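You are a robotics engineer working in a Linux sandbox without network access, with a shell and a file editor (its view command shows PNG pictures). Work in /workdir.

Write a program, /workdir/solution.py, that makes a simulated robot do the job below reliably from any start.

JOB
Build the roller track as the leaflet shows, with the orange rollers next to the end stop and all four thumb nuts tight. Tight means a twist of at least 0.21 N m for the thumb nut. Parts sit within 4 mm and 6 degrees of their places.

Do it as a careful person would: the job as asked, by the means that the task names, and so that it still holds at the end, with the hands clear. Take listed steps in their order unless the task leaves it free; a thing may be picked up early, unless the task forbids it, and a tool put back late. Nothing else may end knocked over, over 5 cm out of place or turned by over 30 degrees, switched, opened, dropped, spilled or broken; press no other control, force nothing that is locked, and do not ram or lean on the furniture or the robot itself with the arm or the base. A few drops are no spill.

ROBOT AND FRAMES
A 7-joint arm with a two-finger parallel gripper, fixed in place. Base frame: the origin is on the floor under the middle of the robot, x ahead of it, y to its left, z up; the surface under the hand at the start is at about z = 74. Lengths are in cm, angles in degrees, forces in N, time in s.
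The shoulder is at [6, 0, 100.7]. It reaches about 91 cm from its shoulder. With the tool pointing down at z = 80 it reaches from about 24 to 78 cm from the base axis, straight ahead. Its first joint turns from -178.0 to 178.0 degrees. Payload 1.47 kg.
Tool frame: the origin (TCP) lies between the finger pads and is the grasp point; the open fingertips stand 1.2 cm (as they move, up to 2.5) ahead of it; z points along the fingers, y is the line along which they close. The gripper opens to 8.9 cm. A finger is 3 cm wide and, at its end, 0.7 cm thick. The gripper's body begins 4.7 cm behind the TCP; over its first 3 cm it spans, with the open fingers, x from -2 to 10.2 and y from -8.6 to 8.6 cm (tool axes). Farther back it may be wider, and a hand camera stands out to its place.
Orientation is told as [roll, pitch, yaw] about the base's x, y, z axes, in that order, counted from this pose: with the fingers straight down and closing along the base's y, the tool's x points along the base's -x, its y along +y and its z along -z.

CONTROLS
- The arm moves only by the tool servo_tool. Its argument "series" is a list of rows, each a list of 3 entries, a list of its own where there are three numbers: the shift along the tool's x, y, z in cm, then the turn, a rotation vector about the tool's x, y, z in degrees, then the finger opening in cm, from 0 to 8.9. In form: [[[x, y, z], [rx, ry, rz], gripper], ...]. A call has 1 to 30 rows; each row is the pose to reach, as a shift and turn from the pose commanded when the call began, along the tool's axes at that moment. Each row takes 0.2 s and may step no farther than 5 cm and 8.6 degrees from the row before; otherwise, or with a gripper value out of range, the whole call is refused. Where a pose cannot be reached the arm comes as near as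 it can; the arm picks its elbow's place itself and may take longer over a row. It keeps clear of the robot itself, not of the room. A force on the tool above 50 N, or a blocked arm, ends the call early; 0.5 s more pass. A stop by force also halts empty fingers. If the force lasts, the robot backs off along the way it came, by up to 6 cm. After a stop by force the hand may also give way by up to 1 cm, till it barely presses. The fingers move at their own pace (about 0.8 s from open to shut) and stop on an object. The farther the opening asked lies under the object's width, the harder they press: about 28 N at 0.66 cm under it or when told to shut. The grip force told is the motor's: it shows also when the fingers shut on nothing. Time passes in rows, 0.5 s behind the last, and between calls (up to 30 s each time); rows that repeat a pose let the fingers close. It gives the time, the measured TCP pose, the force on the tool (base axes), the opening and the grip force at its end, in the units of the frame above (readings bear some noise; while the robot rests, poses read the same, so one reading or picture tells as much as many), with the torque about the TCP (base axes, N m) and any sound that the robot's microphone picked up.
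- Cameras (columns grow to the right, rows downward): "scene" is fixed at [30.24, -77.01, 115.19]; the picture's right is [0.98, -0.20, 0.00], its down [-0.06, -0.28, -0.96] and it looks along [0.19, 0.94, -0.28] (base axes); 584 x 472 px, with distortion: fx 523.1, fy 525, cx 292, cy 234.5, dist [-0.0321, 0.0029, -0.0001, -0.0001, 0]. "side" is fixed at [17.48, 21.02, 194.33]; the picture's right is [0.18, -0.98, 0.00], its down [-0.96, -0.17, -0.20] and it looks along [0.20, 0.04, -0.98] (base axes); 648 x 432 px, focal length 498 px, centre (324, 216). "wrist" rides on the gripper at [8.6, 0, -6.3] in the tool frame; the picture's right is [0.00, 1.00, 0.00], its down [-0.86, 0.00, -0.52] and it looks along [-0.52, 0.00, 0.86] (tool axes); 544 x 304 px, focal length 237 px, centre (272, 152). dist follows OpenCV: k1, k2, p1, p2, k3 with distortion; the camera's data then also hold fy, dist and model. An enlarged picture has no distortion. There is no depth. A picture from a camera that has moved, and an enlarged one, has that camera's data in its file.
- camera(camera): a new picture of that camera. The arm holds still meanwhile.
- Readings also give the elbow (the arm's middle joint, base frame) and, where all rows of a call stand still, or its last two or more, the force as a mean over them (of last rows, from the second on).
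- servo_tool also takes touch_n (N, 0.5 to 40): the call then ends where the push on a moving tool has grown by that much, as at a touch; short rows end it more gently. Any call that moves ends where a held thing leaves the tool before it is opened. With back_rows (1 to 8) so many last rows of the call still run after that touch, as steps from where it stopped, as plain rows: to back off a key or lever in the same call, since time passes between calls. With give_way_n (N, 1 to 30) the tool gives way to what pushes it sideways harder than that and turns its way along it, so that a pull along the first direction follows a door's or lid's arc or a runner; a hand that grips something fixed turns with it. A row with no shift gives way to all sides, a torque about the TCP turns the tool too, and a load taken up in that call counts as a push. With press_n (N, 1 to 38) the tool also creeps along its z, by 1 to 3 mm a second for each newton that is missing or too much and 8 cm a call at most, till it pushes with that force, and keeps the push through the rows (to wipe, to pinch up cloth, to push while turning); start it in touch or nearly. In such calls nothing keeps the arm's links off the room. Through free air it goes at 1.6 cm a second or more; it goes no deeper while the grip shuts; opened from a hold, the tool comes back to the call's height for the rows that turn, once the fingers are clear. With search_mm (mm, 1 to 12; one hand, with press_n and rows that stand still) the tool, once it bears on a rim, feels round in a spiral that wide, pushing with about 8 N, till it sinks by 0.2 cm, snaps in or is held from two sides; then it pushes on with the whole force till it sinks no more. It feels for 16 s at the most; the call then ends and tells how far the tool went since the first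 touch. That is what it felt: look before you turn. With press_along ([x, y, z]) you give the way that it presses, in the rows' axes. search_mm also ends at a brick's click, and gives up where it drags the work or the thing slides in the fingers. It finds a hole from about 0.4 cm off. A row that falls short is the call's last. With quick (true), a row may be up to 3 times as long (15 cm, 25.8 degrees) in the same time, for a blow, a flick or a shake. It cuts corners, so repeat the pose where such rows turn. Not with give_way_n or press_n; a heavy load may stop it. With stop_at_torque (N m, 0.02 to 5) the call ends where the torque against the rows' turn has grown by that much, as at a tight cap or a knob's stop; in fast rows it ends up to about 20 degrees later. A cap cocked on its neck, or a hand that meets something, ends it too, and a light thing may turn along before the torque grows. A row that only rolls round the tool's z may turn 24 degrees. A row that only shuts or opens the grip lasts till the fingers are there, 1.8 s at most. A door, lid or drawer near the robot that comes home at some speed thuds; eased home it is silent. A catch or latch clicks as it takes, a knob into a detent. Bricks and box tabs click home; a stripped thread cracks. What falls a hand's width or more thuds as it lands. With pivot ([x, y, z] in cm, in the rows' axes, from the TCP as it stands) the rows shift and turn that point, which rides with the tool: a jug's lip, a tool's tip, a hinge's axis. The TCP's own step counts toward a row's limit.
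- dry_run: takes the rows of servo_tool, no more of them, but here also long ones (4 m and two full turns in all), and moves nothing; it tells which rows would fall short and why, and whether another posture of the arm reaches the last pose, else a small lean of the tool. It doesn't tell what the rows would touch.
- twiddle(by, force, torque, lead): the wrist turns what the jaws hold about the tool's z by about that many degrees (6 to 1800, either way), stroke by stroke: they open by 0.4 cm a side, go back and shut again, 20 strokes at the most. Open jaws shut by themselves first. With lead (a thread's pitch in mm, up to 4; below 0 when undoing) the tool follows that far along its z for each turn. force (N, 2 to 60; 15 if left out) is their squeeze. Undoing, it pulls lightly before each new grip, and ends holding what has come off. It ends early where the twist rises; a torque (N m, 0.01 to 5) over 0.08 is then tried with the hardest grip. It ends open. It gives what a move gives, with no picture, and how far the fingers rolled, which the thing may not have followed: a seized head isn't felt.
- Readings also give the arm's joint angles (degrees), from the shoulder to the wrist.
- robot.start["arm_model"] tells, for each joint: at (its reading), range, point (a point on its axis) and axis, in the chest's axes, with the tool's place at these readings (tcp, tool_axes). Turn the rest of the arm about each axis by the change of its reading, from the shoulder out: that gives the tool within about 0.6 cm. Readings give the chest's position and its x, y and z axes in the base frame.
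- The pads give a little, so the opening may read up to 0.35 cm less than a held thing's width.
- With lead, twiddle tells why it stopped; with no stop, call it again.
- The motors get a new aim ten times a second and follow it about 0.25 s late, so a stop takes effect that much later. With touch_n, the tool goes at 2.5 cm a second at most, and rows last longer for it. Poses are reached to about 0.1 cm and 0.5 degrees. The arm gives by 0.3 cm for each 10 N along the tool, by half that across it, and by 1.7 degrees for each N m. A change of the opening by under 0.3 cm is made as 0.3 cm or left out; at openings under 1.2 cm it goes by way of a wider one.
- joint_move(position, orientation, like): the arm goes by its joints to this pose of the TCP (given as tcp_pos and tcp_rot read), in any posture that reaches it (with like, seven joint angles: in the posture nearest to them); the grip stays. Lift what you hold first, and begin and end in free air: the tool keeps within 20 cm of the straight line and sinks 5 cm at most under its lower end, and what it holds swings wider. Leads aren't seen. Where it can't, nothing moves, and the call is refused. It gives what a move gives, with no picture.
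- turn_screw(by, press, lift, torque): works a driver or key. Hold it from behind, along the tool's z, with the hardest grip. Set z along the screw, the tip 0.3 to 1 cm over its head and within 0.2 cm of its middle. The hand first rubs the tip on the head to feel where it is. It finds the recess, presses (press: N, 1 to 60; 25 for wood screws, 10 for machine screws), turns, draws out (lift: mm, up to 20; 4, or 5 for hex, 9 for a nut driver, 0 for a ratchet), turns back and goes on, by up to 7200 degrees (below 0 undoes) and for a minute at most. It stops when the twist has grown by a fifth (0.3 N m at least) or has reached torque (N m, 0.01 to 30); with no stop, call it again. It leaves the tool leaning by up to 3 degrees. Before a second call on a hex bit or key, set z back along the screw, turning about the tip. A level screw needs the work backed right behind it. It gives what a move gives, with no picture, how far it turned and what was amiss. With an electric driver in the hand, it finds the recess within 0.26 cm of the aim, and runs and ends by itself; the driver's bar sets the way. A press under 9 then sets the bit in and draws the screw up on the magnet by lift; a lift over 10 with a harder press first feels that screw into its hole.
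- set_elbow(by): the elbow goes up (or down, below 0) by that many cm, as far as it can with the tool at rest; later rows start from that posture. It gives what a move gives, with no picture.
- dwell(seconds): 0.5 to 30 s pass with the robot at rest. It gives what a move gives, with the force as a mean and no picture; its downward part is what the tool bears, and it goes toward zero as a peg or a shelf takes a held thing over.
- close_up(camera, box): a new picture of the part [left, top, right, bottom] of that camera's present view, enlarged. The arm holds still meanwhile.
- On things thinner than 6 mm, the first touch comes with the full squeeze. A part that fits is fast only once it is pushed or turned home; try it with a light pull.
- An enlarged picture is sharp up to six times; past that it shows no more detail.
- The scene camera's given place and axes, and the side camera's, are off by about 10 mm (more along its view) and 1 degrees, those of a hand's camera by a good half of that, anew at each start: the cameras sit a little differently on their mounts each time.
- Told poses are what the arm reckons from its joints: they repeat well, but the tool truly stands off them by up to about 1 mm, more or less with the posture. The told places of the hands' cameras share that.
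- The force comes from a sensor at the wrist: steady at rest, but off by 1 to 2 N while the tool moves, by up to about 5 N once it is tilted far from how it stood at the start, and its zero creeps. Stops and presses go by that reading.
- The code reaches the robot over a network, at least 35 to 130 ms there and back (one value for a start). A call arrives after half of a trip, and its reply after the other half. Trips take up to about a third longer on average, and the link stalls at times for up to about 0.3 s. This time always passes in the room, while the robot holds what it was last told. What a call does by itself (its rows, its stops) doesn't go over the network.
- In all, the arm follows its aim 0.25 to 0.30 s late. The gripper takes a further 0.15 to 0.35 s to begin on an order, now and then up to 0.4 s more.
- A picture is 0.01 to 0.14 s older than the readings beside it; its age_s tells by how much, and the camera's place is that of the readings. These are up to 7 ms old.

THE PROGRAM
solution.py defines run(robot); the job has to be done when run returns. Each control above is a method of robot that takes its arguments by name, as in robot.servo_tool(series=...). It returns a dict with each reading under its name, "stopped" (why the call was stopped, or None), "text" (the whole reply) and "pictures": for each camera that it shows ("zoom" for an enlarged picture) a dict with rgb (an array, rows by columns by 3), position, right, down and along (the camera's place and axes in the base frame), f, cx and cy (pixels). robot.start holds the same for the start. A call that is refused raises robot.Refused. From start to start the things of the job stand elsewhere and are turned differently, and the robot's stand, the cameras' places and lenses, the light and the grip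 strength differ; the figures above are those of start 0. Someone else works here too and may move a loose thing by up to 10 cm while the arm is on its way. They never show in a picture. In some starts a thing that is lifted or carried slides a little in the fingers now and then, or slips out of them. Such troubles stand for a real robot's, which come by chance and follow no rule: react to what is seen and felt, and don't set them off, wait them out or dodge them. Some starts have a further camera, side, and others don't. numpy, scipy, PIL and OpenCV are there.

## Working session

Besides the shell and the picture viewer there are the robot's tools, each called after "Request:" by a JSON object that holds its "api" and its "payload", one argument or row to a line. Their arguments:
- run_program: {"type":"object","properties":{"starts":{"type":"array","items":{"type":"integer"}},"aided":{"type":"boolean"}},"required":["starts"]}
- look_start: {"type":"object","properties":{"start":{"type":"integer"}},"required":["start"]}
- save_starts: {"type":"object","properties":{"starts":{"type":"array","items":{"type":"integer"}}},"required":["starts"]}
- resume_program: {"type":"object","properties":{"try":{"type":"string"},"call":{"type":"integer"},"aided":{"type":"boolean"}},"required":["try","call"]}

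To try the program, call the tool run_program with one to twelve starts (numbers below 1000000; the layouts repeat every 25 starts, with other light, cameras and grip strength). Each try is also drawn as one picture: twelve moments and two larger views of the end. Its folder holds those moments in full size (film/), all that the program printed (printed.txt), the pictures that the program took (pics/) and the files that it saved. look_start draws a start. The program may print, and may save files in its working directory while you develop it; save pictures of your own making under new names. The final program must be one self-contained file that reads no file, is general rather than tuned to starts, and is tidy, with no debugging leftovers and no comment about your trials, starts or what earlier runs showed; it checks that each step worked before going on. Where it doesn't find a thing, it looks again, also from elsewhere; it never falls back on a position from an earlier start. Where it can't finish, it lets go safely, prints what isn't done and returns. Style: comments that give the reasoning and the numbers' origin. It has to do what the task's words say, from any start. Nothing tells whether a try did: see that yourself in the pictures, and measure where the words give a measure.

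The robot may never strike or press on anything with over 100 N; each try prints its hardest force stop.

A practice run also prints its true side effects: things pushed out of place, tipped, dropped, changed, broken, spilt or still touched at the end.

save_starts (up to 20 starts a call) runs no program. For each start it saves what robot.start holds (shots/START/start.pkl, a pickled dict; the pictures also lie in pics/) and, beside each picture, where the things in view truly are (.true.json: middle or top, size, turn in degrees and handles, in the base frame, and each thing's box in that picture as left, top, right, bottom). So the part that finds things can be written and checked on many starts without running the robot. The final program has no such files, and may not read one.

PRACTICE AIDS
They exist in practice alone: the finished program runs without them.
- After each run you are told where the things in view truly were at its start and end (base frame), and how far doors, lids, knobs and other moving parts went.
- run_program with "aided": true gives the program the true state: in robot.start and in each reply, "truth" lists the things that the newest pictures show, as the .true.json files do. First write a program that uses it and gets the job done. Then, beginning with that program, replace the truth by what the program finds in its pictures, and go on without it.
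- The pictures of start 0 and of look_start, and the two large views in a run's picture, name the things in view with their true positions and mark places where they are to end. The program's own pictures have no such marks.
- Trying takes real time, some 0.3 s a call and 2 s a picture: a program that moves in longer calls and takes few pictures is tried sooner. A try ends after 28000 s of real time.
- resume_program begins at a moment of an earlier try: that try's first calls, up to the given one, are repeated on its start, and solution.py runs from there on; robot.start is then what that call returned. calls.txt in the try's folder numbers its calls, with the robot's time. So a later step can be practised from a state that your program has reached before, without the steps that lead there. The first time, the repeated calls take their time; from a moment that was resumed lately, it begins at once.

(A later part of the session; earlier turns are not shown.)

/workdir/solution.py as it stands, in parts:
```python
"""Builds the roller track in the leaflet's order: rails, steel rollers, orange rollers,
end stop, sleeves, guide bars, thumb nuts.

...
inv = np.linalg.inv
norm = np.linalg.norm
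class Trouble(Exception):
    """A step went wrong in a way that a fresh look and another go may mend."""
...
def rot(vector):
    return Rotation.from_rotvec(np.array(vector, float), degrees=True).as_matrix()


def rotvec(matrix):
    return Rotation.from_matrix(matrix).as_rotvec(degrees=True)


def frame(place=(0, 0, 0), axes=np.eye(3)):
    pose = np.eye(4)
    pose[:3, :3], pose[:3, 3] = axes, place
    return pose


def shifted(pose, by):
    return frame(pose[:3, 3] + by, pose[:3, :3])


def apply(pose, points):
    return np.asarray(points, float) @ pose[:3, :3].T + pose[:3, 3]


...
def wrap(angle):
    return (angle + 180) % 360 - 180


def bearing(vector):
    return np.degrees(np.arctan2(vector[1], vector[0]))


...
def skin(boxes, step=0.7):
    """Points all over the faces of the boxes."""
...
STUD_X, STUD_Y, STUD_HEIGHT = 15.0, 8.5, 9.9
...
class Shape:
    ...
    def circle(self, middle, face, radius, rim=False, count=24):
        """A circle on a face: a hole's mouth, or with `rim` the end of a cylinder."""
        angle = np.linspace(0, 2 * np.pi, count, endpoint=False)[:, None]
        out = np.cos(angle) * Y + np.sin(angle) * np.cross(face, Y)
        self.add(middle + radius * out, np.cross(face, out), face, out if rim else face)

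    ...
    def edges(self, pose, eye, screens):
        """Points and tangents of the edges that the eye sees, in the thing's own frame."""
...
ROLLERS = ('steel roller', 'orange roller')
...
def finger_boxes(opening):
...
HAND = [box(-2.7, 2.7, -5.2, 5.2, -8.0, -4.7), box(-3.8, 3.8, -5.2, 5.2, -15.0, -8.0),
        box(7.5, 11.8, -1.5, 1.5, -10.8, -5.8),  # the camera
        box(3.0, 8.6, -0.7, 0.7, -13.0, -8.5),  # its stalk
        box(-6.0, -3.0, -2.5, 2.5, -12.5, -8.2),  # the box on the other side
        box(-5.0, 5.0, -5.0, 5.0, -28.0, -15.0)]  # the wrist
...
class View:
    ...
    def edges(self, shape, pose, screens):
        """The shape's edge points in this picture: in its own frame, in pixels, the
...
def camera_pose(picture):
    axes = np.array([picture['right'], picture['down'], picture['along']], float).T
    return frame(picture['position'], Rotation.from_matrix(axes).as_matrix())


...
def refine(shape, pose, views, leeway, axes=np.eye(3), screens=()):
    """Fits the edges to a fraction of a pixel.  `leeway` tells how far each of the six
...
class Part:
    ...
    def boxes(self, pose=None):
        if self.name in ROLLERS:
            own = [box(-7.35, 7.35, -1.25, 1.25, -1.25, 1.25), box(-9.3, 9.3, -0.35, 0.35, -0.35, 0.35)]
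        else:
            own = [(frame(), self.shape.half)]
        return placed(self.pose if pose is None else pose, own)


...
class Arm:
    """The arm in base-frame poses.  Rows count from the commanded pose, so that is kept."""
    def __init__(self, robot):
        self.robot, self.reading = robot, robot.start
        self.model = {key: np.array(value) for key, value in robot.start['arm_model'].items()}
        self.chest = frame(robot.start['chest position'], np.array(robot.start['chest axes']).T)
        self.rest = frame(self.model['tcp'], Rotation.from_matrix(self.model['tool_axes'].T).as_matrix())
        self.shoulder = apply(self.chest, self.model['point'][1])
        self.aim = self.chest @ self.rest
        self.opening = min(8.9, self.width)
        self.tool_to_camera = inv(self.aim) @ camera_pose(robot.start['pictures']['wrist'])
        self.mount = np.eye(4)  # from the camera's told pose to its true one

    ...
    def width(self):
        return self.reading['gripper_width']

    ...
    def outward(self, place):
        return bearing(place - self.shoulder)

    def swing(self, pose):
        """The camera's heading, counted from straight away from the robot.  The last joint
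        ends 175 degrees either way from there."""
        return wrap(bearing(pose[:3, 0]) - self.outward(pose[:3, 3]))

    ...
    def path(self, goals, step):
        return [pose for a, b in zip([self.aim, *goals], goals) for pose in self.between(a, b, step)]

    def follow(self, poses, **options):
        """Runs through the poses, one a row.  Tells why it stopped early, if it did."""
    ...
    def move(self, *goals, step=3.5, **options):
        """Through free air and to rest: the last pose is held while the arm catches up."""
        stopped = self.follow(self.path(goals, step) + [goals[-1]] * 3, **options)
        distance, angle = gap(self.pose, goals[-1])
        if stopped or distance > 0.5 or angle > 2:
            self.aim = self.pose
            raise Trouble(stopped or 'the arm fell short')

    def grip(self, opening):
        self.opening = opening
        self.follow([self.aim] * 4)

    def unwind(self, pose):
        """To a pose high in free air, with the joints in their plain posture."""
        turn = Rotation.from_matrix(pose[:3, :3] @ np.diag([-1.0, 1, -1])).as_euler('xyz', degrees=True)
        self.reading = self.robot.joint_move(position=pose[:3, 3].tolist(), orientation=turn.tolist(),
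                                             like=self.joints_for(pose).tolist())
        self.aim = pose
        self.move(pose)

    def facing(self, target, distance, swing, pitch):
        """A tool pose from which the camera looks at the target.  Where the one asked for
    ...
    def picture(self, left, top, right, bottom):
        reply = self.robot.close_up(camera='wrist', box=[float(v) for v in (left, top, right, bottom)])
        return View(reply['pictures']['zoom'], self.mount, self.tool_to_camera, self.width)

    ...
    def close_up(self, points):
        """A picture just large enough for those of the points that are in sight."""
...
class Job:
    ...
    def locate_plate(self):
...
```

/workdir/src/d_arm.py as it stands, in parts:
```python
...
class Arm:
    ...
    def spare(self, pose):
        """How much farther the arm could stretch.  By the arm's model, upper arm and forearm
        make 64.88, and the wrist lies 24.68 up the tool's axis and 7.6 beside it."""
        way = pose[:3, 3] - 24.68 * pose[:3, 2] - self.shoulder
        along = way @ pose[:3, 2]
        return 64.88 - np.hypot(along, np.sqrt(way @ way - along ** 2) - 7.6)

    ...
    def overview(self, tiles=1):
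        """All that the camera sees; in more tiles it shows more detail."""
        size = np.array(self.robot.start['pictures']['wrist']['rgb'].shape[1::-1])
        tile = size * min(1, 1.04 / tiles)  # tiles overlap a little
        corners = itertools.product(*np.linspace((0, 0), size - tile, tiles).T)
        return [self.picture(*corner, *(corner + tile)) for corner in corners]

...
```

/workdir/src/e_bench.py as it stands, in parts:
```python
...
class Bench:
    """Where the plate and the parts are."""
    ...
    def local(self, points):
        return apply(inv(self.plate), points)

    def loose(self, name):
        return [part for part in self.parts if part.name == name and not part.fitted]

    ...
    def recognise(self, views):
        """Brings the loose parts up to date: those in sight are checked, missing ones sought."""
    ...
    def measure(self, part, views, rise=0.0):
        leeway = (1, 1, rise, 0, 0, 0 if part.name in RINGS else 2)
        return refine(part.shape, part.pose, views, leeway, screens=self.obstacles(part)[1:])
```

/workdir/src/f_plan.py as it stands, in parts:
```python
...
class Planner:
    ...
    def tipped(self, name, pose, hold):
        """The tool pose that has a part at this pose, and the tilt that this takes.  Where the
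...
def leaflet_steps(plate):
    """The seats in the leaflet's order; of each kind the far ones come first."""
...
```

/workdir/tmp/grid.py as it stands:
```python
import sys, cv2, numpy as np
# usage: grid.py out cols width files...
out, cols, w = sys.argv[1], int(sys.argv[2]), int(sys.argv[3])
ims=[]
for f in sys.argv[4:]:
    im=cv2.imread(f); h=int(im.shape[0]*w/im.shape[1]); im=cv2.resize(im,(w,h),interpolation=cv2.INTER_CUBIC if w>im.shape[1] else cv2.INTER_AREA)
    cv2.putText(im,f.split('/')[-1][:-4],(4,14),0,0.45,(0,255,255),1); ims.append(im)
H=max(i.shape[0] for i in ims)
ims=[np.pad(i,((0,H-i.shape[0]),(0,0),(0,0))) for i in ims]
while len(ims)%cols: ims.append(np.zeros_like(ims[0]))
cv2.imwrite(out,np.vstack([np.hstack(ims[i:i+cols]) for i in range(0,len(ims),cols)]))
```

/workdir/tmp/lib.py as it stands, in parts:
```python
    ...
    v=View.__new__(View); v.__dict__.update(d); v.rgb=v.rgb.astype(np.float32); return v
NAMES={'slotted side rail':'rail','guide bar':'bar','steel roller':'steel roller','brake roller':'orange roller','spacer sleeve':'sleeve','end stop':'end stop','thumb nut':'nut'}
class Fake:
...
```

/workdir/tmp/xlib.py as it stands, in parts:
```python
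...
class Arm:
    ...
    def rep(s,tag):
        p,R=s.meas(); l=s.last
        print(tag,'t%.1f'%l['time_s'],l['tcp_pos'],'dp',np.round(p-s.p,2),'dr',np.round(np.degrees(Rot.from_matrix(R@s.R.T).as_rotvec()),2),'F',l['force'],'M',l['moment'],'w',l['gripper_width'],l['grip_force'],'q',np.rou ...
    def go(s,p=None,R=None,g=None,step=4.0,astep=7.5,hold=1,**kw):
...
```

```bash
cd /workdir && cat > src/g_job.py <<'EOF'


# ---------------------------------------------------------------- the job

class Job:
    def __init__(self, robot):
        self.arm = Arm(robot)
        self.bench = Bench(self.arm)
        self.planner = Planner(self.arm, self.bench)
        self.held = None  # the grasp in force

    # -------- getting about

    def aloft(self, pose):
        """The way from a pose to where the hand and its load clear the studs and the leaflet."""
        points = skin(finger_boxes(2) + HAND + (self.held.part.boxes(self.held.hold) if self.held else []), 99)
        plate = self.bench.plate
        rise = max(0, plate[2, 3] + STUD_HEIGHT + 0.7 - apply(pose, points)[:, 2].min())
        way = [pose]
        for lift in (min(rise, 4), rise - min(rise, 4)):
            way.append(shifted(way[-1], Z * lift))
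            while lift and self.arm.spare(way[-1]) < 0.25:
                way[-1] = shifted(way[-1], -0.1 * rot(Z * self.arm.outward(pose[:3, 3]))[:, 0])
        way.append(shifted(way[-1], -plate[:3, 1] * max(0, self.bench.local(way[-1][:3, 3])[1] - 2)))
        return way

    def travel(self, goal):
        way = self.aloft(self.arm.aim)[1:] + self.aloft(goal)[::-1]
        self.arm.move(*way, step=2.5 if self.held else 3.5)

    def look(self, target, distance, swing=0):
        self.travel(self.arm.facing(target, distance, swing))
        return self.arm.overview(2)

    def survey(self):
        """Looks over the whole bench; the near row is there because the fingers hide the front."""
        views, plate = [], self.bench.plate
        self.arm.opening = 0.8
        for x, y in ((36, 4), (0, 4), (-36, 4), (-32, -17), (0, -19), (32, -17)):
            target = apply(plate, [x, y, 0])
            views += self.look(target, 44, wrap(bearing(plate[:3, 1]) - self.arm.outward(target)))
        self.bench.recognise(views)

    # -------- taking a part

    def pick(self, seat):
        arm, bench = self.arm, self.bench
        if not bench.loose(seat.name):
            self.survey()
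        if not bench.loose(seat.name):
            raise Trouble(f'no {seat.name} is to be seen')
        part = min(bench.loose(seat.name), key=lambda part: norm(part.place - arm.shoulder))
        arm.opening = GRIPS[part.name][0] + 1.2
        views = self.look(part.place, 22 + 0.8 * part.shape.half[0])
        bench.recognise(views)
        if part not in bench.parts:
            raise Trouble(f'the {part.name} has been moved')
        grasp = self.planner.grasp(part, seat.pose, seat.rise)
        if grasp is None:
            raise Trouble(f'the {part.name} cannot be reached')
        arm.opening = grasp.opening
        self.travel(grasp.start @ inv(grasp.hold) @ frame(-4 * Z))
        likeness = inv(part.pose) @ grasp.start
        pose, quality = bench.measure(part, [arm.close_up(part.boxes())] + views)
        if quality < 0.45:
            raise Trouble(f'the {part.name} has been moved')
        part.pose = pose
        tool = pose @ likeness @ inv(grasp.hold)
        arm.move(tool @ frame(-3.5 * Z))
        arm.move(tool, step=0.4, touch_n=5)
        arm.grip(0)
        if not grasp.width - 0.45 < arm.width < grasp.width + 0.2:
            raise Trouble(f'the fingers missed the {part.name}')
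        self.held = grasp
        self.inspect()

    def inspect(self):
        """Measures where the part sits in the fingers."""
        arm, grasp = self.arm, self.held
        shape, pose = grasp.part.shape, arm.pose @ grasp.hold
        view = arm.close_up(grasp.part.boxes(pose))
        pose, quality = refine(shape, view.tool @ grasp.hold, [view], (0.3, 0.1, 0.3, 0.5, 2, 0.5), view.tool[:3, :3])
        return inv(view.tool) @ pose, quality

    # -------- putting it in

    def insert(self, seat):
        arm, grasp = self.arm, self.held

        def tool(height):
            return self.planner.tipped(seat.name, shifted(grasp.end, Z * height), grasp.hold)[0]

        self.travel(tool(seat.rise + 0.7))
        self.inspect()
        heights = np.r_[np.arange(seat.rise + 0.7, seat.rise - 0.7, -0.15), np.arange(seat.rise - 0.7, 0.6, -0.4), np.arange(0.6, -0.5, -0.15)]
        arm.follow([tool(height) for height in heights if height < seat.rise + 0.7], touch_n=4)
        height = (arm.pose @ grasp.hold - seat.pose)[2, 3]
        if height > 0.6:
            raise Trouble(f'the {seat.name} does not go in')
        self.release()
        grasp.part.pose, grasp.part.fitted, seat.part = seat.pose, True, grasp.part

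    def release(self):
        arm = self.arm
        arm.grip(self.held.width + 0.6)
        self.held = None
        arm.move(arm.aim @ frame(-4 * Z), step=1.5)
EOF
cat > tmp/dev.py <<'EOF'


# ================= development harness
import pickle, time, os, traceback
np.set_printoptions(suppress=True, precision=2, linewidth=200)
NAMES={'slotted side rail':'rail','guide bar':'bar','steel roller':'steel roller','brake roller':'orange roller','spacer sleeve':'sleeve','end stop':'end stop','thumb nut':'nut'}
class Spy:
    def __init__(s, robot):
        s.r = robot; s.start = robot.start; s.Refused = robot.Refused; s.n = 0; s.truth = None; s.job = None; s.t = 0
    def __getattr__(s, k):
        f = getattr(s.r, k)
        def call(**kw):
            r = f(**kw); s.n += 1
            if r.get('truth') is not None: s.truth = r['truth']
            if 'tcp_pos' in r:
                s.t = r['time_s']
                P = s.job.bench.plate if s.job else None
                p = np.array(r['tcp_pos']) if P is None else apply(inv(P), r['tcp_pos'])
                o = {a: b for a, b in kw.items() if a not in ('series','position','orientation','like')}
                extra = [l for l in r['text'].split('\n') if l.split(':')[0] not in ('time_s','tcp_pos','tcp_rot','force','moment','gripper_width','grip_force','joint angles','elbow','chest position','chest axes')]
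                print(f"  #{s.n} t{s.t:.0f} {k[:5]} {len(kw.get('series', []))} {o or ''} p{p} F{r['force']} M{r['moment']} w{r['gripper_width']} g{r['grip_force']} J{np.round(r['joint angles']).astype(int).tolist()[3:]}", '|'.join(extra)[:260])
            return r
        return call
def pv(pose): return f'{pose[:3,3]} {rotvec(pose[:3,:3])}'
def overlay(tag, shape, pose, view, n):
    im = view.rgb.astype(np.uint8).copy()
    im = cv2.resize(im, None, fx=1.5, fy=1.5)
    for p in view.edges(shape, pose, [])[1]: cv2.circle(im, tuple(((p + 0.5) * 1.5).astype(int)), 1, (0, 255, 0), -1)
    cv2.imwrite(f'ov_{n:04d}_{tag}.jpg', im[..., ::-1])
def wrapm(cls, name, after=None):
    f = getattr(cls, name)
    def g(self, *a, **k):
        r = f(self, *a, **k)
        after(self, r, *a, **k)
        return r
    setattr(cls, name, g)
SPY = [None]; LAST = [None]
wrapm(Arm, 'close_up', lambda s, r, *a: LAST.__setitem__(0, r))
def _insp(s, r):
    g = s.held; d = inv(g.hold) @ r[0]
    print('INSPECT', g.part.name, pv(d), f'q{r[1]:.2f}', 'armerr', pv(inv(s.arm.aim) @ LAST[0].tool))
    overlay('hand', g.part.shape, LAST[0].tool @ r[0], LAST[0], SPY[0].n)
    v = dict(LAST[0].__dict__); v['rgb'] = v['rgb'].astype(np.uint8)
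    pickle.dump((g.part.name, g.hold, v), open(f'hand_{SPY[0].n:04d}.pkl', 'wb'))
wrapm(Job, 'inspect', _insp)
def _plan(s, g, part, *a, **k):
    if g is None: print('PLAN', part.name, 'NONE'); return
    t = inv(g.hold); a = s.arm
    print(f"PLAN {part.name} at {s.bench.local(part.place)} c{g.cost:.1f} p{np.degrees(np.arcsin(t[2,0])):.0f} s{apply(t,[0,0,2])[0]:.0f} r{np.degrees(np.arcsin(g.start[2,1])):.0f}/{np.degrees(np.arcsin(g.end[2,1])):.0f} sw{a.swing(g.start@t):.0f}/{a.swing(g.end@t):.0f} o{g.opening}")
wrapm(Planner, 'grasp', _plan)
def save(job):
    r, job.arm.robot = job.arm.robot, None
    st = {k: v for k, v in r.start.items() if k != 'truth'}
    def enc(o):
        if isinstance(o, Part): return ('P', id(o))
    d = dict(start=st, arm={k: v for k, v in job.arm.__dict__.items() if k != 'robot'}, plate=job.bench.plate, level=job.bench.level, tray=job.bench.tray,
             parts=[(p.name, p.pose, p.fitted) for p in job.bench.parts])
    job.arm.robot = r
    pickle.dump(d, open(f'state_{r.n + BASE[0]}.pkl', 'wb')); print('STATE', r.n + BASE[0])
BASE = [0]
def load(robot, path):
    d = pickle.load(open(path, 'rb')); BASE[0] = int(path.split('_')[-1][:-4])
    spy = Spy(robot); spy.start = d['start']; job = Job(spy); spy.job = job; SPY[0] = spy
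    job.arm.__dict__.update(d['arm']); b = job.bench; b.plate, b.level, b.tray = d['plate'], d['level'], d['tray']
    for n, p, f in d['parts']:
        b.parts.append(Part(n, p)); b.parts[-1].fitted = f
    return job
def fresh(robot):
    spy = Spy(robot); job = Job(spy); spy.job = job; SPY[0] = spy
    return job
EOF
cat > tmp/x1.py <<'EOF'
def run(robot):
    job = fresh(robot)
    job.bench.locate_plate()
    job.survey()
    job.bench.tray=[(shifted(p.pose,-Z*1.75),np.array([6.7,2.7,0.4])) for p in job.bench.parts if p.name in ROLLERS]
    print(len(job.bench.parts))
    for seat in leaflet_steps(job.bench.plate)[:15]:
        save(job)
        print('====', seat.name, job.bench.local(seat.pose[:3,3]))
        job.pick(seat)
        job.insert(seat)
    save(job)
EOF
cat > mk.sh <<'EOF'
#!/bin/bash
# usage: mk.sh [experiment]  - builds solution.py, with the harness if an experiment is named
cd /workdir
if [ -n "$1" ]; then cat src/[a-y]_*.py tmp/dev.py tmp/$1.py > solution.py; else cat src/[a-z]_*.py > solution.py; fi
python3 -m py_compile solution.py && rm -rf __pycache__
EOF
chmod +x mk.sh; ./mk.sh x1
```

```text
(no output)
```

Request:
{"api": "run_program", "payload": {
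  "starts": [10],
  "aided": true
}}

```text
start 10: the program crashed; ended at 162 s after 89 calls; force stops 0; side effects: track rail1 is still touched; picture: runs/009_start10/film.png
truly, at the start (base frame, cm): slotted side rail middle [56.8, 26.7, 75.8], turned 1.0 degrees; guide bar middle [52.5, 40.2, 74.8], turned 0.0 degrees; slotted side rail middle [56.9, 33.9, 75.8], turned -7.0 degrees; guide bar middle [49.1, 54.6, 74.8], turned 39.0 degrees; steel roller middle [37.0, -30.4, 76.2], turned 0.0 degrees; steel roller middle [47.8, -29.2, 76.2], turned 0.0 degrees; steel roller middle [53.1, -28.6, 76.2], turned 0.0 degrees; steel roller middle [63.9, -27.4, 76.2], turned 0.0 degrees; brake roller middle [42.4, -29.8, 76.2], turned 0.0 degrees; brake roller middle [58.5, -28.0, 76.2], turned 0.0 degrees; spacer sleeve middle [40.6, 9.4, 75.5], turned -91.0 degrees; spacer sleeve middle [34.6, 7.1, 75.5], turned -53.0 degrees; spacer sleeve middle [52.8, -15.5, 75.5], turned 125.0 degrees; spacer sleeve middle [40.6, 4.3, 75.5], turned 139.0 degrees; end stop middle [42.4, -10.2, 77.1], turned -154.0 degrees; thumb nut middle [35.7, 27.5, 74.8], turned 156.0 degrees
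truly, at the end (base frame, cm): slotted side rail middle [67.0, 5.9, 76.6], turned 90.0 degrees; guide bar middle [52.5, 40.2, 74.8], turned 0.0 degrees; slotted side rail middle [50.0, 5.9, 84.0], turned 90.0 degrees; guide bar middle [49.1, 54.6, 74.8], turned 39.0 degrees; steel roller middle [37.0, -30.4, 76.2], turned 0.0 degrees; steel roller middle [47.8, -29.2, 76.2], turned 0.0 degrees; steel roller middle [53.1, -28.6, 76.2], turned 0.0 degrees; steel roller middle [63.9, -27.4, 76.2], turned 0.0 degrees; brake roller middle [42.4, -29.8, 76.2], turned 0.0 degrees; brake roller middle [58.5, -28.0, 76.2], turned 0.0 degrees; spacer sleeve middle [40.6, 9.4, 75.5], turned -91.0 degrees; spacer sleeve middle [34.6, 7.1, 75.5], turned -53.0 degrees; spacer sleeve middle [52.8, -15.5, 75.5], turned 125.0 degrees; spacer sleeve middle [40.6, 4.3, 75.5], turned 139.0 degrees; end stop middle [42.4, -10.2, 77.1], turned -154.0 degrees; thumb nut middle [35.7, 27.5, 74.8], turned 156.0 degrees
[-0.04, 0.01, 0.01] w2.56 g0.1 J[85, -75, 86, -49] mean force: [-0.03, 0.21, 0.09]|joints allow a turn about the tool's z of: [230.0, -120.0]
STATE 75
==== rail [ 0.  -8.5  1.8]
  #76 t140 servo 22  p[-25.78  -4.95  26.28] F[0.1, 0.1, 0.2] M[0.01, 0.01, 0.01] w3.17 g0.0 J[117, -77, 63, 46] mean force: [0.1, 0.15, 0.18]|joints allow a turn about the tool's z of: [170.0, -220.0]
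PLAN rail at [-27.98  -1.59   1.  ] c0.2 p-0 s0 r0/0 sw-41/82 o3.2
  #81 t145 servo 19  p[-27.94  -1.6    6.85] F[-0.1, 0.0, 0.1] M[0.01, -0.02, 0.01] w3.17 g0.1 J[86, -64, 76, 73] mean force: [0.04, 0.11, 0.01]|joints allow a turn about the tool's z of: [110.0, -250.0]
  #83 t147 servo 4  p[-28.    -1.62   6.35] F[0.0, -0.2, 0.3] M[0.04, 0.0, 0.01] w3.17 g0.0 J[87, -64, 76, 73] mean force: [0.03, -0.11, 0.35]|joints allow a turn about the tool's z of: [110.0, -250.0]
  #84 t150 servo 12 {'touch_n': 5} p[-28.01  -1.63   2.82] F[0.2, -0.1, 0.5] M[0.02, 0.03, 0.01] w3.17 g0.1 J[87, -66, 72, 74] mean force: [0.21, -0.05, 0.34]|joints allow a turn about the tool's z of: [100.0, -250.0]
  #85 t152 servo 4  p[-28.01  -1.62   2.83] F[0.1, 0.1, 0.4] M[0.01, 0.0, 0.02] w2.02 g27.9 J[87, -66, 72, 74] mean force: [0.26, -0.09, 0.44]|joints allow a turn about the tool's z of: [100.0, -250.0]
INSPECT rail [ 0.05 -0.03  0.12] [-0.01 -0.2  -0.05] q0.92 armerr [-0.06 -0.02  0.08] [-0.25  0.08 -0.08]
  #87 t158 servo 28  p[-0.06 -8.53 14.32] F[0.2, 0.4, -1.9] M[-0.04, 0.03, 0.0] w2.02 g27.5 J[123, -68, 90, -35] mean force: [0.17, 0.02, -1.93]|joints allow a turn about the tool's z of: [300.0, -140.0]
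INSPECT rail [ 0.05 -0.02  0.12] [ 0.04 -0.16 -0.12] q0.92 armerr [-0.01 -0.08  0.  ] [ 0.09 -0.18  0.14]
  #89 t162 servo 30 {'touch_n': 4} p[-0.04 -8.52 11.05] F[0.2, 0.1, -6.3] M[0.35, -0.04, 0.06] w2.02 g28.0 J[125, -71, 87, -35] joints allow a turn about the tool's z of: [250.0, -140.0]|stopped in row 17: the force on the tool changed by as much as was asked; the commanded pose now lies on the row's line, as far along as the tool got
Traceback (most recent call last):
  File "solution.py", line 1145, in run
    job.insert(seat)
    ~~~~~~~~~~^^^^^^
  File "solution.py", line 1056, in insert
    raise Trouble(f'the {seat.name} does not go in')
<run_path>.Trouble: the rail does not go in
```

```bash
cd /workdir; sed -i "s/if l.split(':')\[0\] not in ('time_s',/if not l.startswith('joints allow') and l.split(':')[0] not in ('time_s','mean force',/" tmp/dev.py; grep -n -A14 '==== rail' runs/009_start10/printed.txt | head -16 | sed 's/mean force.*|joints allow[^]]*]//' | cut -c1-250; ls runs/009_start10; python3 tmp/grid.py tmp/g.png 2 800 runs/009_start10/ov_*.jpg
```

```text
20:==== rail [0.  8.5 1.8]
21-  #59 t104 servo 25  p[-18.87  -5.37  26.33] F[-0.3, 0.2, 0.2] M[-0.01, -0.03, -0.01] w3.24 g0.2 J[125, -78, 65, 48] 
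22-PLAN rail at [-20.74  -1.75   1.  ] c0.2 p-0 s0 r0/0 sw-27/84 o3.2
23-  #64 t110 servo 18  p[-20.77  -1.81   6.9 ] F[-0.2, -0.1, 0.5] M[0.03, -0.02, 0.0] w3.24 g0.1 J[98, -66, 75, 64] 
24-  #66 t111 servo 4  p[-20.76  -1.78   6.37] F[-0.1, 0.2, 0.5] M[-0.02, 0.0, 0.0] w3.24 g0.1 J[98, -67, 75, 64] 
25-  #67 t114 servo 12 {'touch_n': 5} p[-20.76  -1.81   2.91] F[0.2, 0.2, 0.2] M[-0.01, 0.03, 0.01] w3.24 g0.0 J[98, -70, 72, 65] 
26-  #68 t116 servo 4  p[-20.76  -1.81   2.91] F[0.1, 0.0, 0.3] M[-0.01, 0.0, 0.04] w2.02 g27.5 J[98, -70, 72, 65] 
27-INSPECT rail [ 0.1  -0.03  0.06] [-0.07 -0.25  0.1 ] q0.98 armerr [-0.05 -0.    0.02] [0.1  0.08 0.06]
28-  #70 t123 servo 29  p[-0.02  8.5  14.3 ] F[0.0, 0.0, -1.7] M[0.01, 0.0, 0.0] w2.02 g27.3 J[82, -71, 92, -51] 
29-INSPECT rail [ 0.09 -0.01  0.05] [-0.04 -0.17 -0.08] q0.91 armerr [-0.01 -0.04  0.02] [ 0.01  0.08 -0.04]
30-  #72 t129 servo 30 {'touch_n': 4} p[0.01 8.48 4.82] F[0.3, 0.5, -1.6] M[-0.02, 0.02, 0.02] w2.02 g28.0 J[86, -78, 84, -49] joints allow a turn about the tool's z of: [230.0, -120.0]
31-  #73 t132 servo 9 {'touch_n': 4} p[-0.    8.49  3.71] F[0.0, 0.2, -1.7] M[-0.02, 0.01, 0.01] w2.02 g28.1 J[86, -78, 83, -49] joints allow a turn about the tool's z of: [230.0, -120.0]|stopped in row 9: the force on the tool changed by as much as 
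32-  #74 t133 servo 4  p[-0.    8.49  3.72] F[-0.1, -0.1, 0.3] M[0.03, -0.01, 0.01] w2.56 g0.1 J[86, -78, 83, -49] 
33-  #75 t135 servo 6  p[0.01 8.47 7.71] F[0.1, 0.4, -0.1] M[-0.04, 0.01, 0.01] w2.56 g0.1 J[85, -75, 86, -49] 
34-STATE 75
35:==== rail [ 0.  -8.5  1.8]
calls.txt
film
film.png
hand_0069.pkl
hand_0071.pkl
hand_0086.pkl
hand_0088.pkl
ov_0069_hand.jpg
ov_0071_hand.jpg
ov_0086_hand.jpg
ov_0088_hand.jpg
pics
printed.txt
solution.py
state_58.pkl
state_75.pkl
```

View /workdir/tmp/g.png

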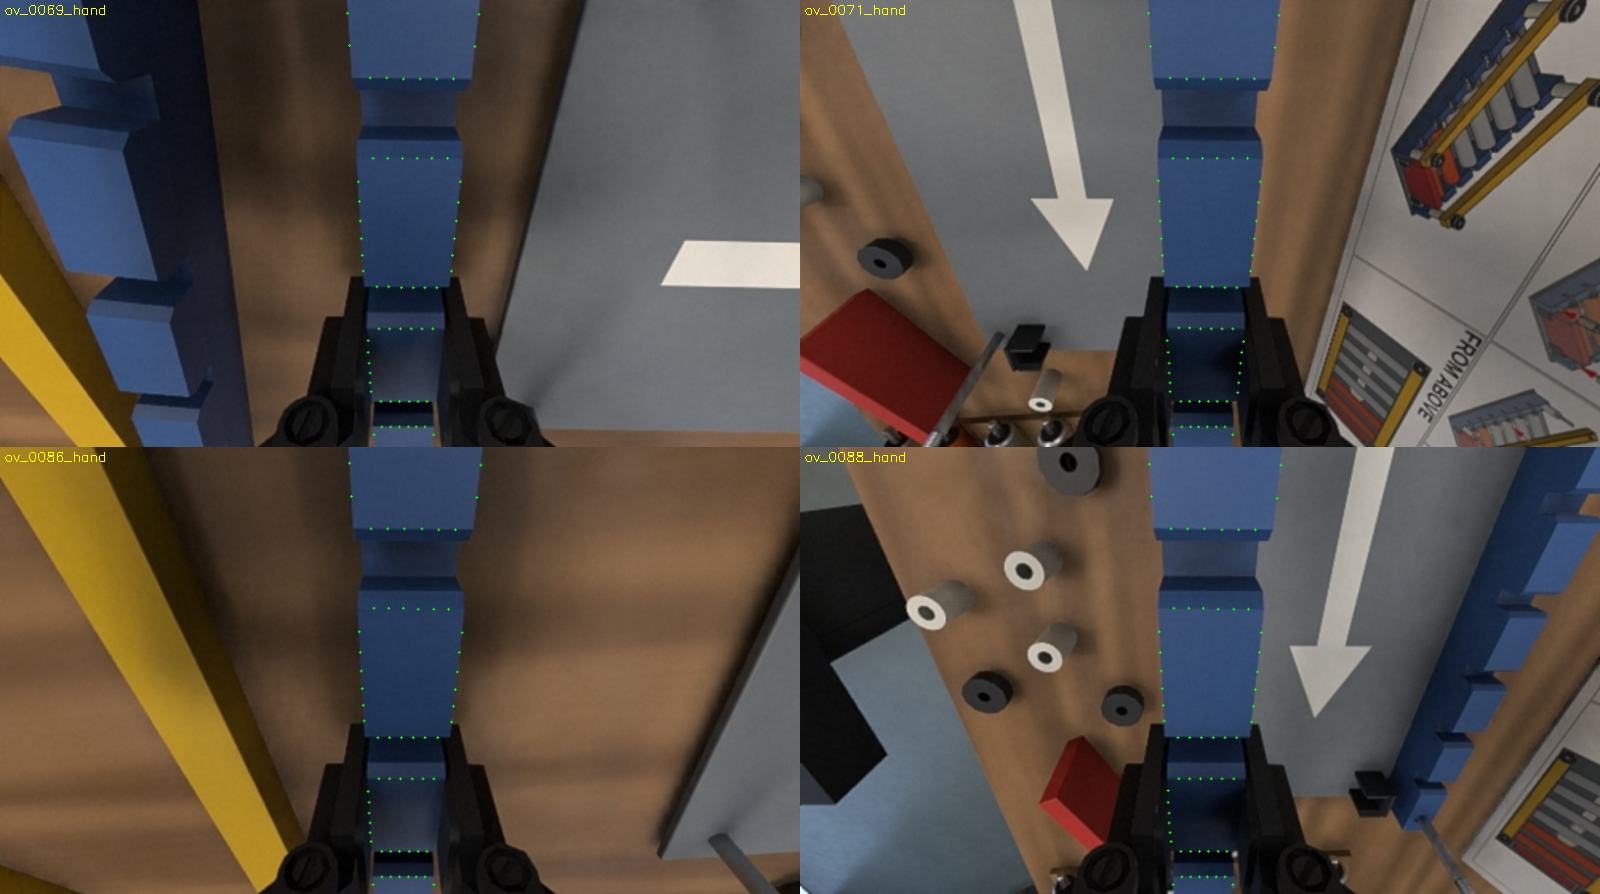

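```bash
cd /workdir && cat > tmp/x2.py <<'EOF'
def run(robot):
    job = load(robot, '/workdir/runs/009_start10/state_75.pkl'); arm=job.arm
    seat = leaflet_steps(job.bench.plate)[1]
    job.pick(seat); g=job.held
    tool=lambda h: shifted(g.end,Z*h)@inv(g.hold)
    job.travel(tool(seat.rise+0.7))
    for h in np.arange(seat.rise+0.3, seat.rise-5, -0.3):
        arm.follow([tool(h)]*3)
        print(f'{seat.rise-h:.1f}', pv(inv(tool(h))@arm.pose))
EOF
./mk.sh x2
```

```text
(no output)
```

Request:
{"api": "resume_program", "payload": {
  "try": "runs/009_start10",
  "call": 75,
  "aided": true
}}

```text
start 10: the program ran to its end; ended at 180 s after 30 calls; force stops 0; side effects: track rail1 is still touched; picture: runs/010_start10/film.png
truly, at the start (base frame, cm): slotted side rail middle [56.8, 26.7, 75.8], turned 1.0 degrees; guide bar middle [52.5, 40.2, 74.8], turned 0.0 degrees; slotted side rail middle [56.9, 33.9, 75.8], turned -7.0 degrees; guide bar middle [49.1, 54.6, 74.8], turned 39.0 degrees; steel roller middle [37.0, -30.4, 76.2], turned 0.0 degrees; steel roller middle [47.8, -29.2, 76.2], turned 0.0 degrees; steel roller middle [53.1, -28.6, 76.2], turned 0.0 degrees; steel roller middle [63.9, -27.4, 76.2], turned 0.0 degrees; brake roller middle [42.4, -29.8, 76.2], turned 0.0 degrees; brake roller middle [58.5, -28.0, 76.2], turned 0.0 degrees; spacer sleeve middle [40.6, 9.4, 75.5], turned -91.0 degrees; spacer sleeve middle [34.6, 7.1, 75.5], turned -53.0 degrees; spacer sleeve middle [52.8, -15.5, 75.5], turned 125.0 degrees; spacer sleeve middle [40.6, 4.3, 75.5], turned 139.0 degrees; end stop middle [42.4, -10.2, 77.1], turned -154.0 degrees; thumb nut middle [35.7, 27.5, 74.8], turned 156.0 degrees
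truly, at the end (base frame, cm): slotted side rail middle [67.0, 5.9, 76.6], turned 90.0 degrees; guide bar middle [52.5, 40.2, 74.8], turned 0.0 degrees; slotted side rail middle [50.0, 5.9, 81.8], turned 90.0 degrees; guide bar middle [49.1, 54.6, 74.8], turned 39.0 degrees; steel roller middle [37.0, -30.4, 76.2], turned 0.0 degrees; steel roller middle [47.8, -29.2, 76.2], turned 0.0 degrees; steel roller middle [53.1, -28.6, 76.2], turned 0.0 degrees; steel roller middle [63.9, -27.4, 76.2], turned 0.0 degrees; brake roller middle [42.4, -29.8, 76.2], turned 0.0 degrees; brake roller middle [58.5, -28.0, 76.2], turned 0.0 degrees; spacer sleeve middle [40.6, 9.4, 75.5], turned -91.0 degrees; spacer sleeve middle [34.6, 7.1, 75.5], turned -53.0 degrees; spacer sleeve middle [52.8, -15.5, 75.5], turned 125.0 degrees; spacer sleeve middle [40.6, 4.3, 75.5], turned 139.0 degrees; end stop middle [42.4, -10.2, 77.1], turned -154.0 degrees; thumb nut middle [35.7, 27.5, 74.8], turned 156.0 degrees
-0.01] [0.1  0.1  0.27]
  #15 t161 servo 3  p[ 0.   -8.48 13.26] F[0.4, 0.0, -1.8] M[-0.02, 0.01, 0.05] w2.02 g28.7 J[124, -69, 89, -35] 
0.3 [-0.    0.02  0.04] [0.1  0.1  0.17]
  #16 t162 servo 3  p[ 0.   -8.5  12.99] F[0.3, -0.1, -2.1] M[0.02, 0.01, 0.04] w2.02 g28.3 J[124, -69, 89, -35] 
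0.6 [-0.    0.    0.01] [0.1  0.1  0.17]
  #17 t164 servo 3  p[ 0.01 -8.48 12.66] F[0.2, -0.2, -1.6] M[0.04, 0.04, 0.01] w2.02 g27.9 J[124, -70, 89, -34] 
0.9 [-0.01  0.02  0.04] [0.1  0.1  0.27]
  #18 t165 servo 3  p[ 0.01 -8.48 12.37] F[0.1, 0.0, -1.9] M[0.0, 0.05, 0.03] w2.02 g28.0 J[124, -70, 88, -34] 
1.2 [-0.01  0.02  0.03] [0.1  0.1  0.27]
  #19 t166 servo 3  p[ 0.01 -8.47 12.11] F[-0.2, -0.2, -1.6] M[0.03, -0.02, 0.09] w2.02 g28.5 J[125, -70, 88, -34] 
1.5 [-0.01  0.03 -0.01] [0.1  0.1  0.27]
  #20 t167 servo 3  p[-0.01 -8.48 11.85] F[0.2, 0.6, -0.3] M[0.01, 0.03, 0.05] w2.02 g28.0 J[125, -70, 88, -34] 
1.8 [ 0.01  0.02 -0.05] [0.1  0.1  0.27]
  #21 t169 servo 3  p[-0.01 -8.48 11.84] F[-1.8, -0.9, 5.9] M[0.03, 0.11, 0.04] w2.02 g27.8 J[125, -70, 88, -34] 
2.1 [ 0.01  0.02 -0.34] [0.1  0.1  0.17]
  #22 t170 servo 3  p[-0.01 -8.48 11.84] F[-3.8, -1.8, 11.6] M[-0.01, 0.16, 0.05] w2.02 g27.8 J[125, -70, 88, -34] 
2.4 [ 0.01  0.02 -0.64] [-0.    0.1   0.17]
  #23 t171 servo 3  p[-0.01 -8.48 11.84] F[-5.6, -2.8, 17.2] M[-0.05, 0.23, 0.03] w2.02 g27.5 J[125, -70, 88, -34] 
2.7 [ 0.01  0.02 -0.94] [-0.    0.1   0.17]
  #24 t172 servo 3  p[-0.01 -8.48 10.56] F[0.3, 0.7, -2.4] M[0.04, 0.03, 0.02] w2.02 g28.0 J[125, -72, 87, -34] 
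3.0 [0.01 0.02 0.04] [0.1  0.   0.07]
  #25 t173 servo 3  p[-0.03 -8.48 10.29] F[0.5, 0.5, -1.7] M[-0.02, 0.05, 0.02] w2.02 g27.5 J[126, -73, 87, -34] 
3.3 [0.03 0.02 0.01] [0.1  0.   0.07]
  #26 t175 servo 3  p[-0.04 -8.46  9.94] F[0.5, 0.2, -1.8] M[-0.01, 0.06, 0.01] w2.02 g27.5 J[126, -73, 86, -34] 
3.6 [0.04 0.04 0.06] [0.1  0.   0.17]
  #27 t176 servo 3  p[-0.04 -8.47  9.68] F[0.3, -0.3, -2.0] M[0.06, 0.05, 0.01] w2.02 g28.1 J[126, -73, 86, -34] 
3.9 [0.04 0.03 0.02] [0.1  0.   0.17]
  #28 t177 servo 3  p[-0.05 -8.49  9.41] F[0.2, 0.3, -1.8] M[0.0, 0.02, 0.03] w2.02 g27.7 J[126, -74, 86, -34] 
4.2 [ 0.05  0.01 -0.01] [0.1  0.   0.17]
  #29 t178 servo 3  p[-0.03 -8.49  9.09] F[1.6, 2.1, -0.9] M[0.02, -0.02, 0.05] w2.02 g28.1 J[126, -74, 86, -34] 
4.5 [0.03 0.01 0.01] [-0.1  -0.    0.07]
  #30 t180 servo 3  p[-0.06 -8.5   8.82] F[0.5, 0.7, -1.4] M[-0.08, 0.0, 0.06] w2.02 g27.5 J[126, -74, 85, -34] 
4.8 [ 0.06  0.   -0.02] [ 0.   -0.1   0.07]
```

```bash
cd /workdir && cat > tmp/x2.py <<'EOF'
def run(robot):
    job = load(robot, '/workdir/runs/009_start10/state_75.pkl'); arm=job.arm
    seat = leaflet_steps(job.bench.plate)[1]
    job.pick(seat); g=job.held
    P=job.bench.plate[:3,:3]
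    tool=lambda h,o=(0,0): shifted(g.end,P@[*o,h])@inv(g.hold)
    job.travel(tool(seat.rise+0.7))
    for o in ((0,0),(0,-0.1),(0.1,0.1),(0.3,0),(0,-0.35)):
        print('OFFSET',o)
        arm.move(tool(seat.rise+0.4,o))
        arm.follow([arm.aim]*5, press_n=9, search_mm=5)
        arm.aim=arm.pose
        up=shifted(arm.pose,Z*(tool(seat.rise+0.7)-arm.pose)[2,3])
        try: arm.move(up,step=0.5)
        except Trouble as e: print(e); return
        job.inspect()
EOF
./mk.sh x2
```

```text
(no output)
```

Request:
{"api": "resume_program", "payload": {
  "try": "runs/009_start10",
  "call": 75,
  "aided": true
}}

```text
start 10: the program ran to its end; ended at 238 s after 32 calls; force stops 0; side effects: track rail1 is still touched; picture: runs/011_start10/film.png
truly, at the start (base frame, cm): slotted side rail middle [56.8, 26.7, 75.8], turned 1.0 degrees; guide bar middle [52.5, 40.2, 74.8], turned 0.0 degrees; slotted side rail middle [56.9, 33.9, 75.8], turned -7.0 degrees; guide bar middle [49.1, 54.6, 74.8], turned 39.0 degrees; steel roller middle [37.0, -30.4, 76.2], turned 0.0 degrees; steel roller middle [47.8, -29.2, 76.2], turned 0.0 degrees; steel roller middle [53.1, -28.6, 76.2], turned 0.0 degrees; steel roller middle [63.9, -27.4, 76.2], turned 0.0 degrees; brake roller middle [42.4, -29.8, 76.2], turned 0.0 degrees; brake roller middle [58.5, -28.0, 76.2], turned 0.0 degrees; spacer sleeve middle [40.6, 9.4, 75.5], turned -91.0 degrees; spacer sleeve middle [34.6, 7.1, 75.5], turned -53.0 degrees; spacer sleeve middle [52.8, -15.5, 75.5], turned 125.0 degrees; spacer sleeve middle [40.6, 4.3, 75.5], turned 139.0 degrees; end stop middle [42.4, -10.2, 77.1], turned -154.0 degrees; thumb nut middle [35.7, 27.5, 74.8], turned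 156.0 degrees
truly, at the end (base frame, cm): slotted side rail middle [67.0, 5.9, 76.6], turned 90.0 degrees; guide bar middle [52.5, 40.2, 74.8], turned 0.0 degrees; slotted side rail middle [49.8, 6.0, 87.3], turned 89.0 degrees; guide bar middle [49.1, 54.6, 74.8], turned 39.0 degrees; steel roller middle [37.0, -30.4, 76.2], turned 0.0 degrees; steel roller middle [47.8, -29.2, 76.2], turned 0.0 degrees; steel roller middle [53.1, -28.6, 76.2], turned 0.0 degrees; steel roller middle [63.9, -27.4, 76.2], turned 0.0 degrees; brake roller middle [42.4, -29.8, 76.2], turned 0.0 degrees; brake roller middle [58.5, -28.0, 76.2], turned 0.0 degrees; spacer sleeve middle [40.6, 9.4, 75.5], turned -91.0 degrees; spacer sleeve middle [34.6, 7.1, 75.5], turned -53.0 degrees; spacer sleeve middle [52.8, -15.5, 75.5], turned 125.0 degrees; spacer sleeve middle [40.6, 4.3, 75.5], turned 139.0 degrees; end stop middle [42.4, -10.2, 77.1], turned -154.0 degrees; thumb nut middle [35.7, 27.5, 74.8], turned 156.0 degrees
  -8.49 14.31] F[0.2, -0.3, -2.0] M[0.05, 0.02, 0.01] w2.02 g28.7 J[124, -67, 88, -36] 
INSPECT rail [ 0.06 -0.02  0.07] [ 0.05 -0.23 -0.12] q0.95 armerr [-0.03 -0.07  0.03] [-0.01 -0.09  0.08]
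OFFSET (0, -0.1)
  #17 t178 servo 4  p[-0.02 -8.62 13.95] F[0.5, -0.5, -1.9] M[0.09, 0.07, 0.0] w2.02 g28.0 J[124, -67, 88, -35] 
  #18 t188 servo 5 {'press_n': 9, 'search_mm': 5} p[-0.06 -8.49  5.96] F[0.1, -0.2, -1.8] M[0.03, 0.02, 0.01] w2.02 g27.7 J[128, -75, 79, -34] the tool went since the first touch: [0.1, 0.03, -7.23]
  #19 t193 servo 20  p[-0.15 -8.5  14.28] F[0.1, 0.2, -2.0] M[-0.01, 0.02, 0.0] w2.02 g27.3 J[124, -65, 86, -36] 
INSPECT rail [ 0.08 -0.03  0.1 ] [0.02 0.56 0.  ] q0.95 armerr [ 0.06 -0.04  0.03] [ 0.04 -0.08 -0.08]
OFFSET (0.1, 0.1)
  #21 t194 servo 4  p[ 0.   -8.38 14.01] F[-0.1, 0.2, -1.8] M[-0.01, -0.01, 0.01] w2.02 g27.9 J[124, -66, 86, -36] 
  #22 t207 servo 5 {'press_n': 9, 'search_mm': 5} p[-0.14 -8.49  5.97] F[0.0, -0.2, -2.0] M[0.05, 0.0, 0.02] w2.02 g27.8 J[127, -74, 78, -34] the tool went since the first touch: [-0.11, 0.1, -5.89]
  #23 t211 servo 20  p[-0.16 -8.53 14.31] F[0.3, -0.2, -2.1] M[0.04, 0.05, 0.0] w2.02 g27.8 J[124, -64, 85, -37] 
INSPECT rail [ 0.06 -0.03  0.1 ] [ 0.03  0.09 -0.05] q0.95 armerr [-0.05 -0.06  0.  ] [-0.02 -0.09  0.01]
OFFSET (0.3, 0)
  #25 t213 servo 4  p[ 0.21 -8.51 14.03] F[0.5, 0.3, -1.7] M[-0.03, 0.08, 0.01] w2.02 g27.5 J[124, -64, 84, -37] 
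  #26 t225 servo 5 {'press_n': 9, 'search_mm': 5} p[-0.04 -8.51  6.03] F[0.3, 0.0, -1.5] M[0.02, 0.03, 0.0] w2.02 g27.8 J[127, -72, 76, -35] the tool went since the first touch: [-0.02, 0.29, -7.52]
  #27 t229 servo 20  p[-0.07 -8.52 14.32] F[0.5, -0.2, -1.9] M[0.04, 0.06, 0.0] w2.02 g27.9 J[124, -63, 83, -38] 
INSPECT rail [ 0.06 -0.02  0.1 ] [-0.   -0.01 -0.15] q0.90 armerr [-0.03 -0.04  0.03] [-0.01 -0.07  0.  ]
OFFSET (0, -0.35)
  #29 t231 servo 4  p[-0.   -8.83 13.98] F[0.3, 0.2, -2.0] M[-0.01, 0.03, 0.0] w2.02 g27.0 J[125, -63, 83, -37] 
  #30 t236 servo 5 {'press_n': 9, 'search_mm': 5} p[-0.17 -8.65 12.72] F[0.5, 0.9, 0.5] M[-0.01, 0.0, -0.01] w2.02 g28.0 J[125, -64, 81, -35] the tool went since the first touch: [0.18, 0.1, -0.83]|stopped in row 5: it sank and bears again, or is held from two sides; the commanded pose is now the measured one
  #31 t238 servo 7  p[-0.2  -8.65 14.3 ] F[0.4, 0.2, -2.2] M[-0.02, 0.07, 0.0] w2.02 g28.0 J[124, -62, 83, -36] 
INSPECT rail [ 0.08 -0.03  0.11] [0.03 0.39 0.04] q0.93 armerr [-0.02 -0.03  0.03] [-0.02 -0.07 -0.08]
```

```bash
cd /workdir; cat > tmp/p.sh <<'EOF'
#!/bin/bash
# p.sh pattern [n] : print the newest run's log from the pattern on
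f=$(ls -d /workdir/runs/* | tail -1)/printed.txt
awk -v p="$1" '$0~p{f=1} f' $f | head -${2:-60} | cut -c1-${3:-330}
EOF
chmod +x tmp/p.sh; tmp/p.sh OFFSET
```

```text
OFFSET (0, 0)
  #13 t159 servo 4  p[-0.01 -8.46 14.02] F[0.0, 0.0, -1.6] M[0.02, 0.01, 0.01] w2.02 g28.2 J[123, -68, 90, -35] 
  #14 t172 servo 5 {'press_n': 9, 'search_mm': 5} p[-0.01 -8.5   6.01] F[0.2, 0.2, -1.6] M[-0.01, 0.03, 0.02] w2.02 g28.0 J[127, -76, 82, -33] 
  #15 t176 servo 20  p[ 0.   -8.49 14.31] F[0.2, -0.3, -2.0] M[0.05, 0.02, 0.01] w2.02 g28.7 J[124, -67, 88, -36] 
INSPECT rail [ 0.06 -0.02  0.07] [ 0.05 -0.23 -0.12] q0.95 armerr [-0.03 -0.07  0.03] [-0.01 -0.09  0.08]
OFFSET (0, -0.1)
  #17 t178 servo 4  p[-0.02 -8.62 13.95] F[0.5, -0.5, -1.9] M[0.09, 0.07, 0.0] w2.02 g28.0 J[124, -67, 88, -35] 
  #18 t188 servo 5 {'press_n': 9, 'search_mm': 5} p[-0.06 -8.49  5.96] F[0.1, -0.2, -1.8] M[0.03, 0.02, 0.01] w2.02 g27.7 J[128, -75, 79, -34] the tool went since the first touch: [0.1, 0.03, -7.23]
  #19 t193 servo 20  p[-0.15 -8.5  14.28] F[0.1, 0.2, -2.0] M[-0.01, 0.02, 0.0] w2.02 g27.3 J[124, -65, 86, -36] 
INSPECT rail [ 0.08 -0.03  0.1 ] [0.02 0.56 0.  ] q0.95 armerr [ 0.06 -0.04  0.03] [ 0.04 -0.08 -0.08]
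OFFSET (0.1, 0.1)
  #21 t194 servo 4  p[ 0.   -8.38 14.01] F[-0.1, 0.2, -1.8] M[-0.01, -0.01, 0.01] w2.02 g27.9 J[124, -66, 86, -36] 
  #22 t207 servo 5 {'press_n': 9, 'search_mm': 5} p[-0.14 -8.49  5.97] F[0.0, -0.2, -2.0] M[0.05, 0.0, 0.02] w2.02 g27.8 J[127, -74, 78, -34] the tool went since the first touch: [-0.11, 0.1, -5.89]
  #23 t211 servo 20  p[-0.16 -8.53 14.31] F[0.3, -0.2, -2.1] M[0.04, 0.05, 0.0] w2.02 g27.8 J[124, -64, 85, -37] 
INSPECT rail [ 0.06 -0.03  0.1 ] [ 0.03  0.09 -0.05] q0.95 armerr [-0.05 -0.06  0.  ] [-0.02 -0.09  0.01]
OFFSET (0.3, 0)
  #25 t213 servo 4  p[ 0.21 -8.51 14.03] F[0.5, 0.3, -1.7] M[-0.03, 0.08, 0.01] w2.02 g27.5 J[124, -64, 84, -37] 
  #26 t225 servo 5 {'press_n': 9, 'search_mm': 5} p[-0.04 -8.51  6.03] F[0.3, 0.0, -1.5] M[0.02, 0.03, 0.0] w2.02 g27.8 J[127, -72, 76, -35] the tool went since the first touch: [-0.02, 0.29, -7.52]
  #27 t229 servo 20  p[-0.07 -8.52 14.32] F[0.5, -0.2, -1.9] M[0.04, 0.06, 0.0] w2.02 g27.9 J[124, -63, 83, -38] 
INSPECT rail [ 0.06 -0.02  0.1 ] [-0.   -0.01 -0.15] q0.90 armerr [-0.03 -0.04  0.03] [-0.01 -0.07  0.  ]
OFFSET (0, -0.35)
  #29 t231 servo 4  p[-0.   -8.83 13.98] F[0.3, 0.2, -2.0] M[-0.01, 0.03, 0.0] w2.02 g27.0 J[125, -63, 83, -37] 
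  #30 t236 servo 5 {'press_n': 9, 'search_mm': 5} p[-0.17 -8.65 12.72] F[0.5, 0.9, 0.5] M[-0.01, 0.0, -0.01] w2.02 g28.0 J[125, -64, 81, -35] the tool went since the first touch: [0.18, 0.1, -0.83]|stopped in row 5: it sank and bears again, or is held from two sides; the commanded pose is now the measured one
  #31 t238 servo 7  p[-0.2  -8.65 14.3 ] F[0.4, 0.2, -2.2] M[-0.02, 0.07, 0.0] w2.02 g28.0 J[124, -62, 83, -36] 
INSPECT rail [ 0.08 -0.03  0.11] [0.03 0.39 0.04] q0.93 armerr [-0.02 -0.03  0.03] [-0.02 -0.07 -0.08]
```

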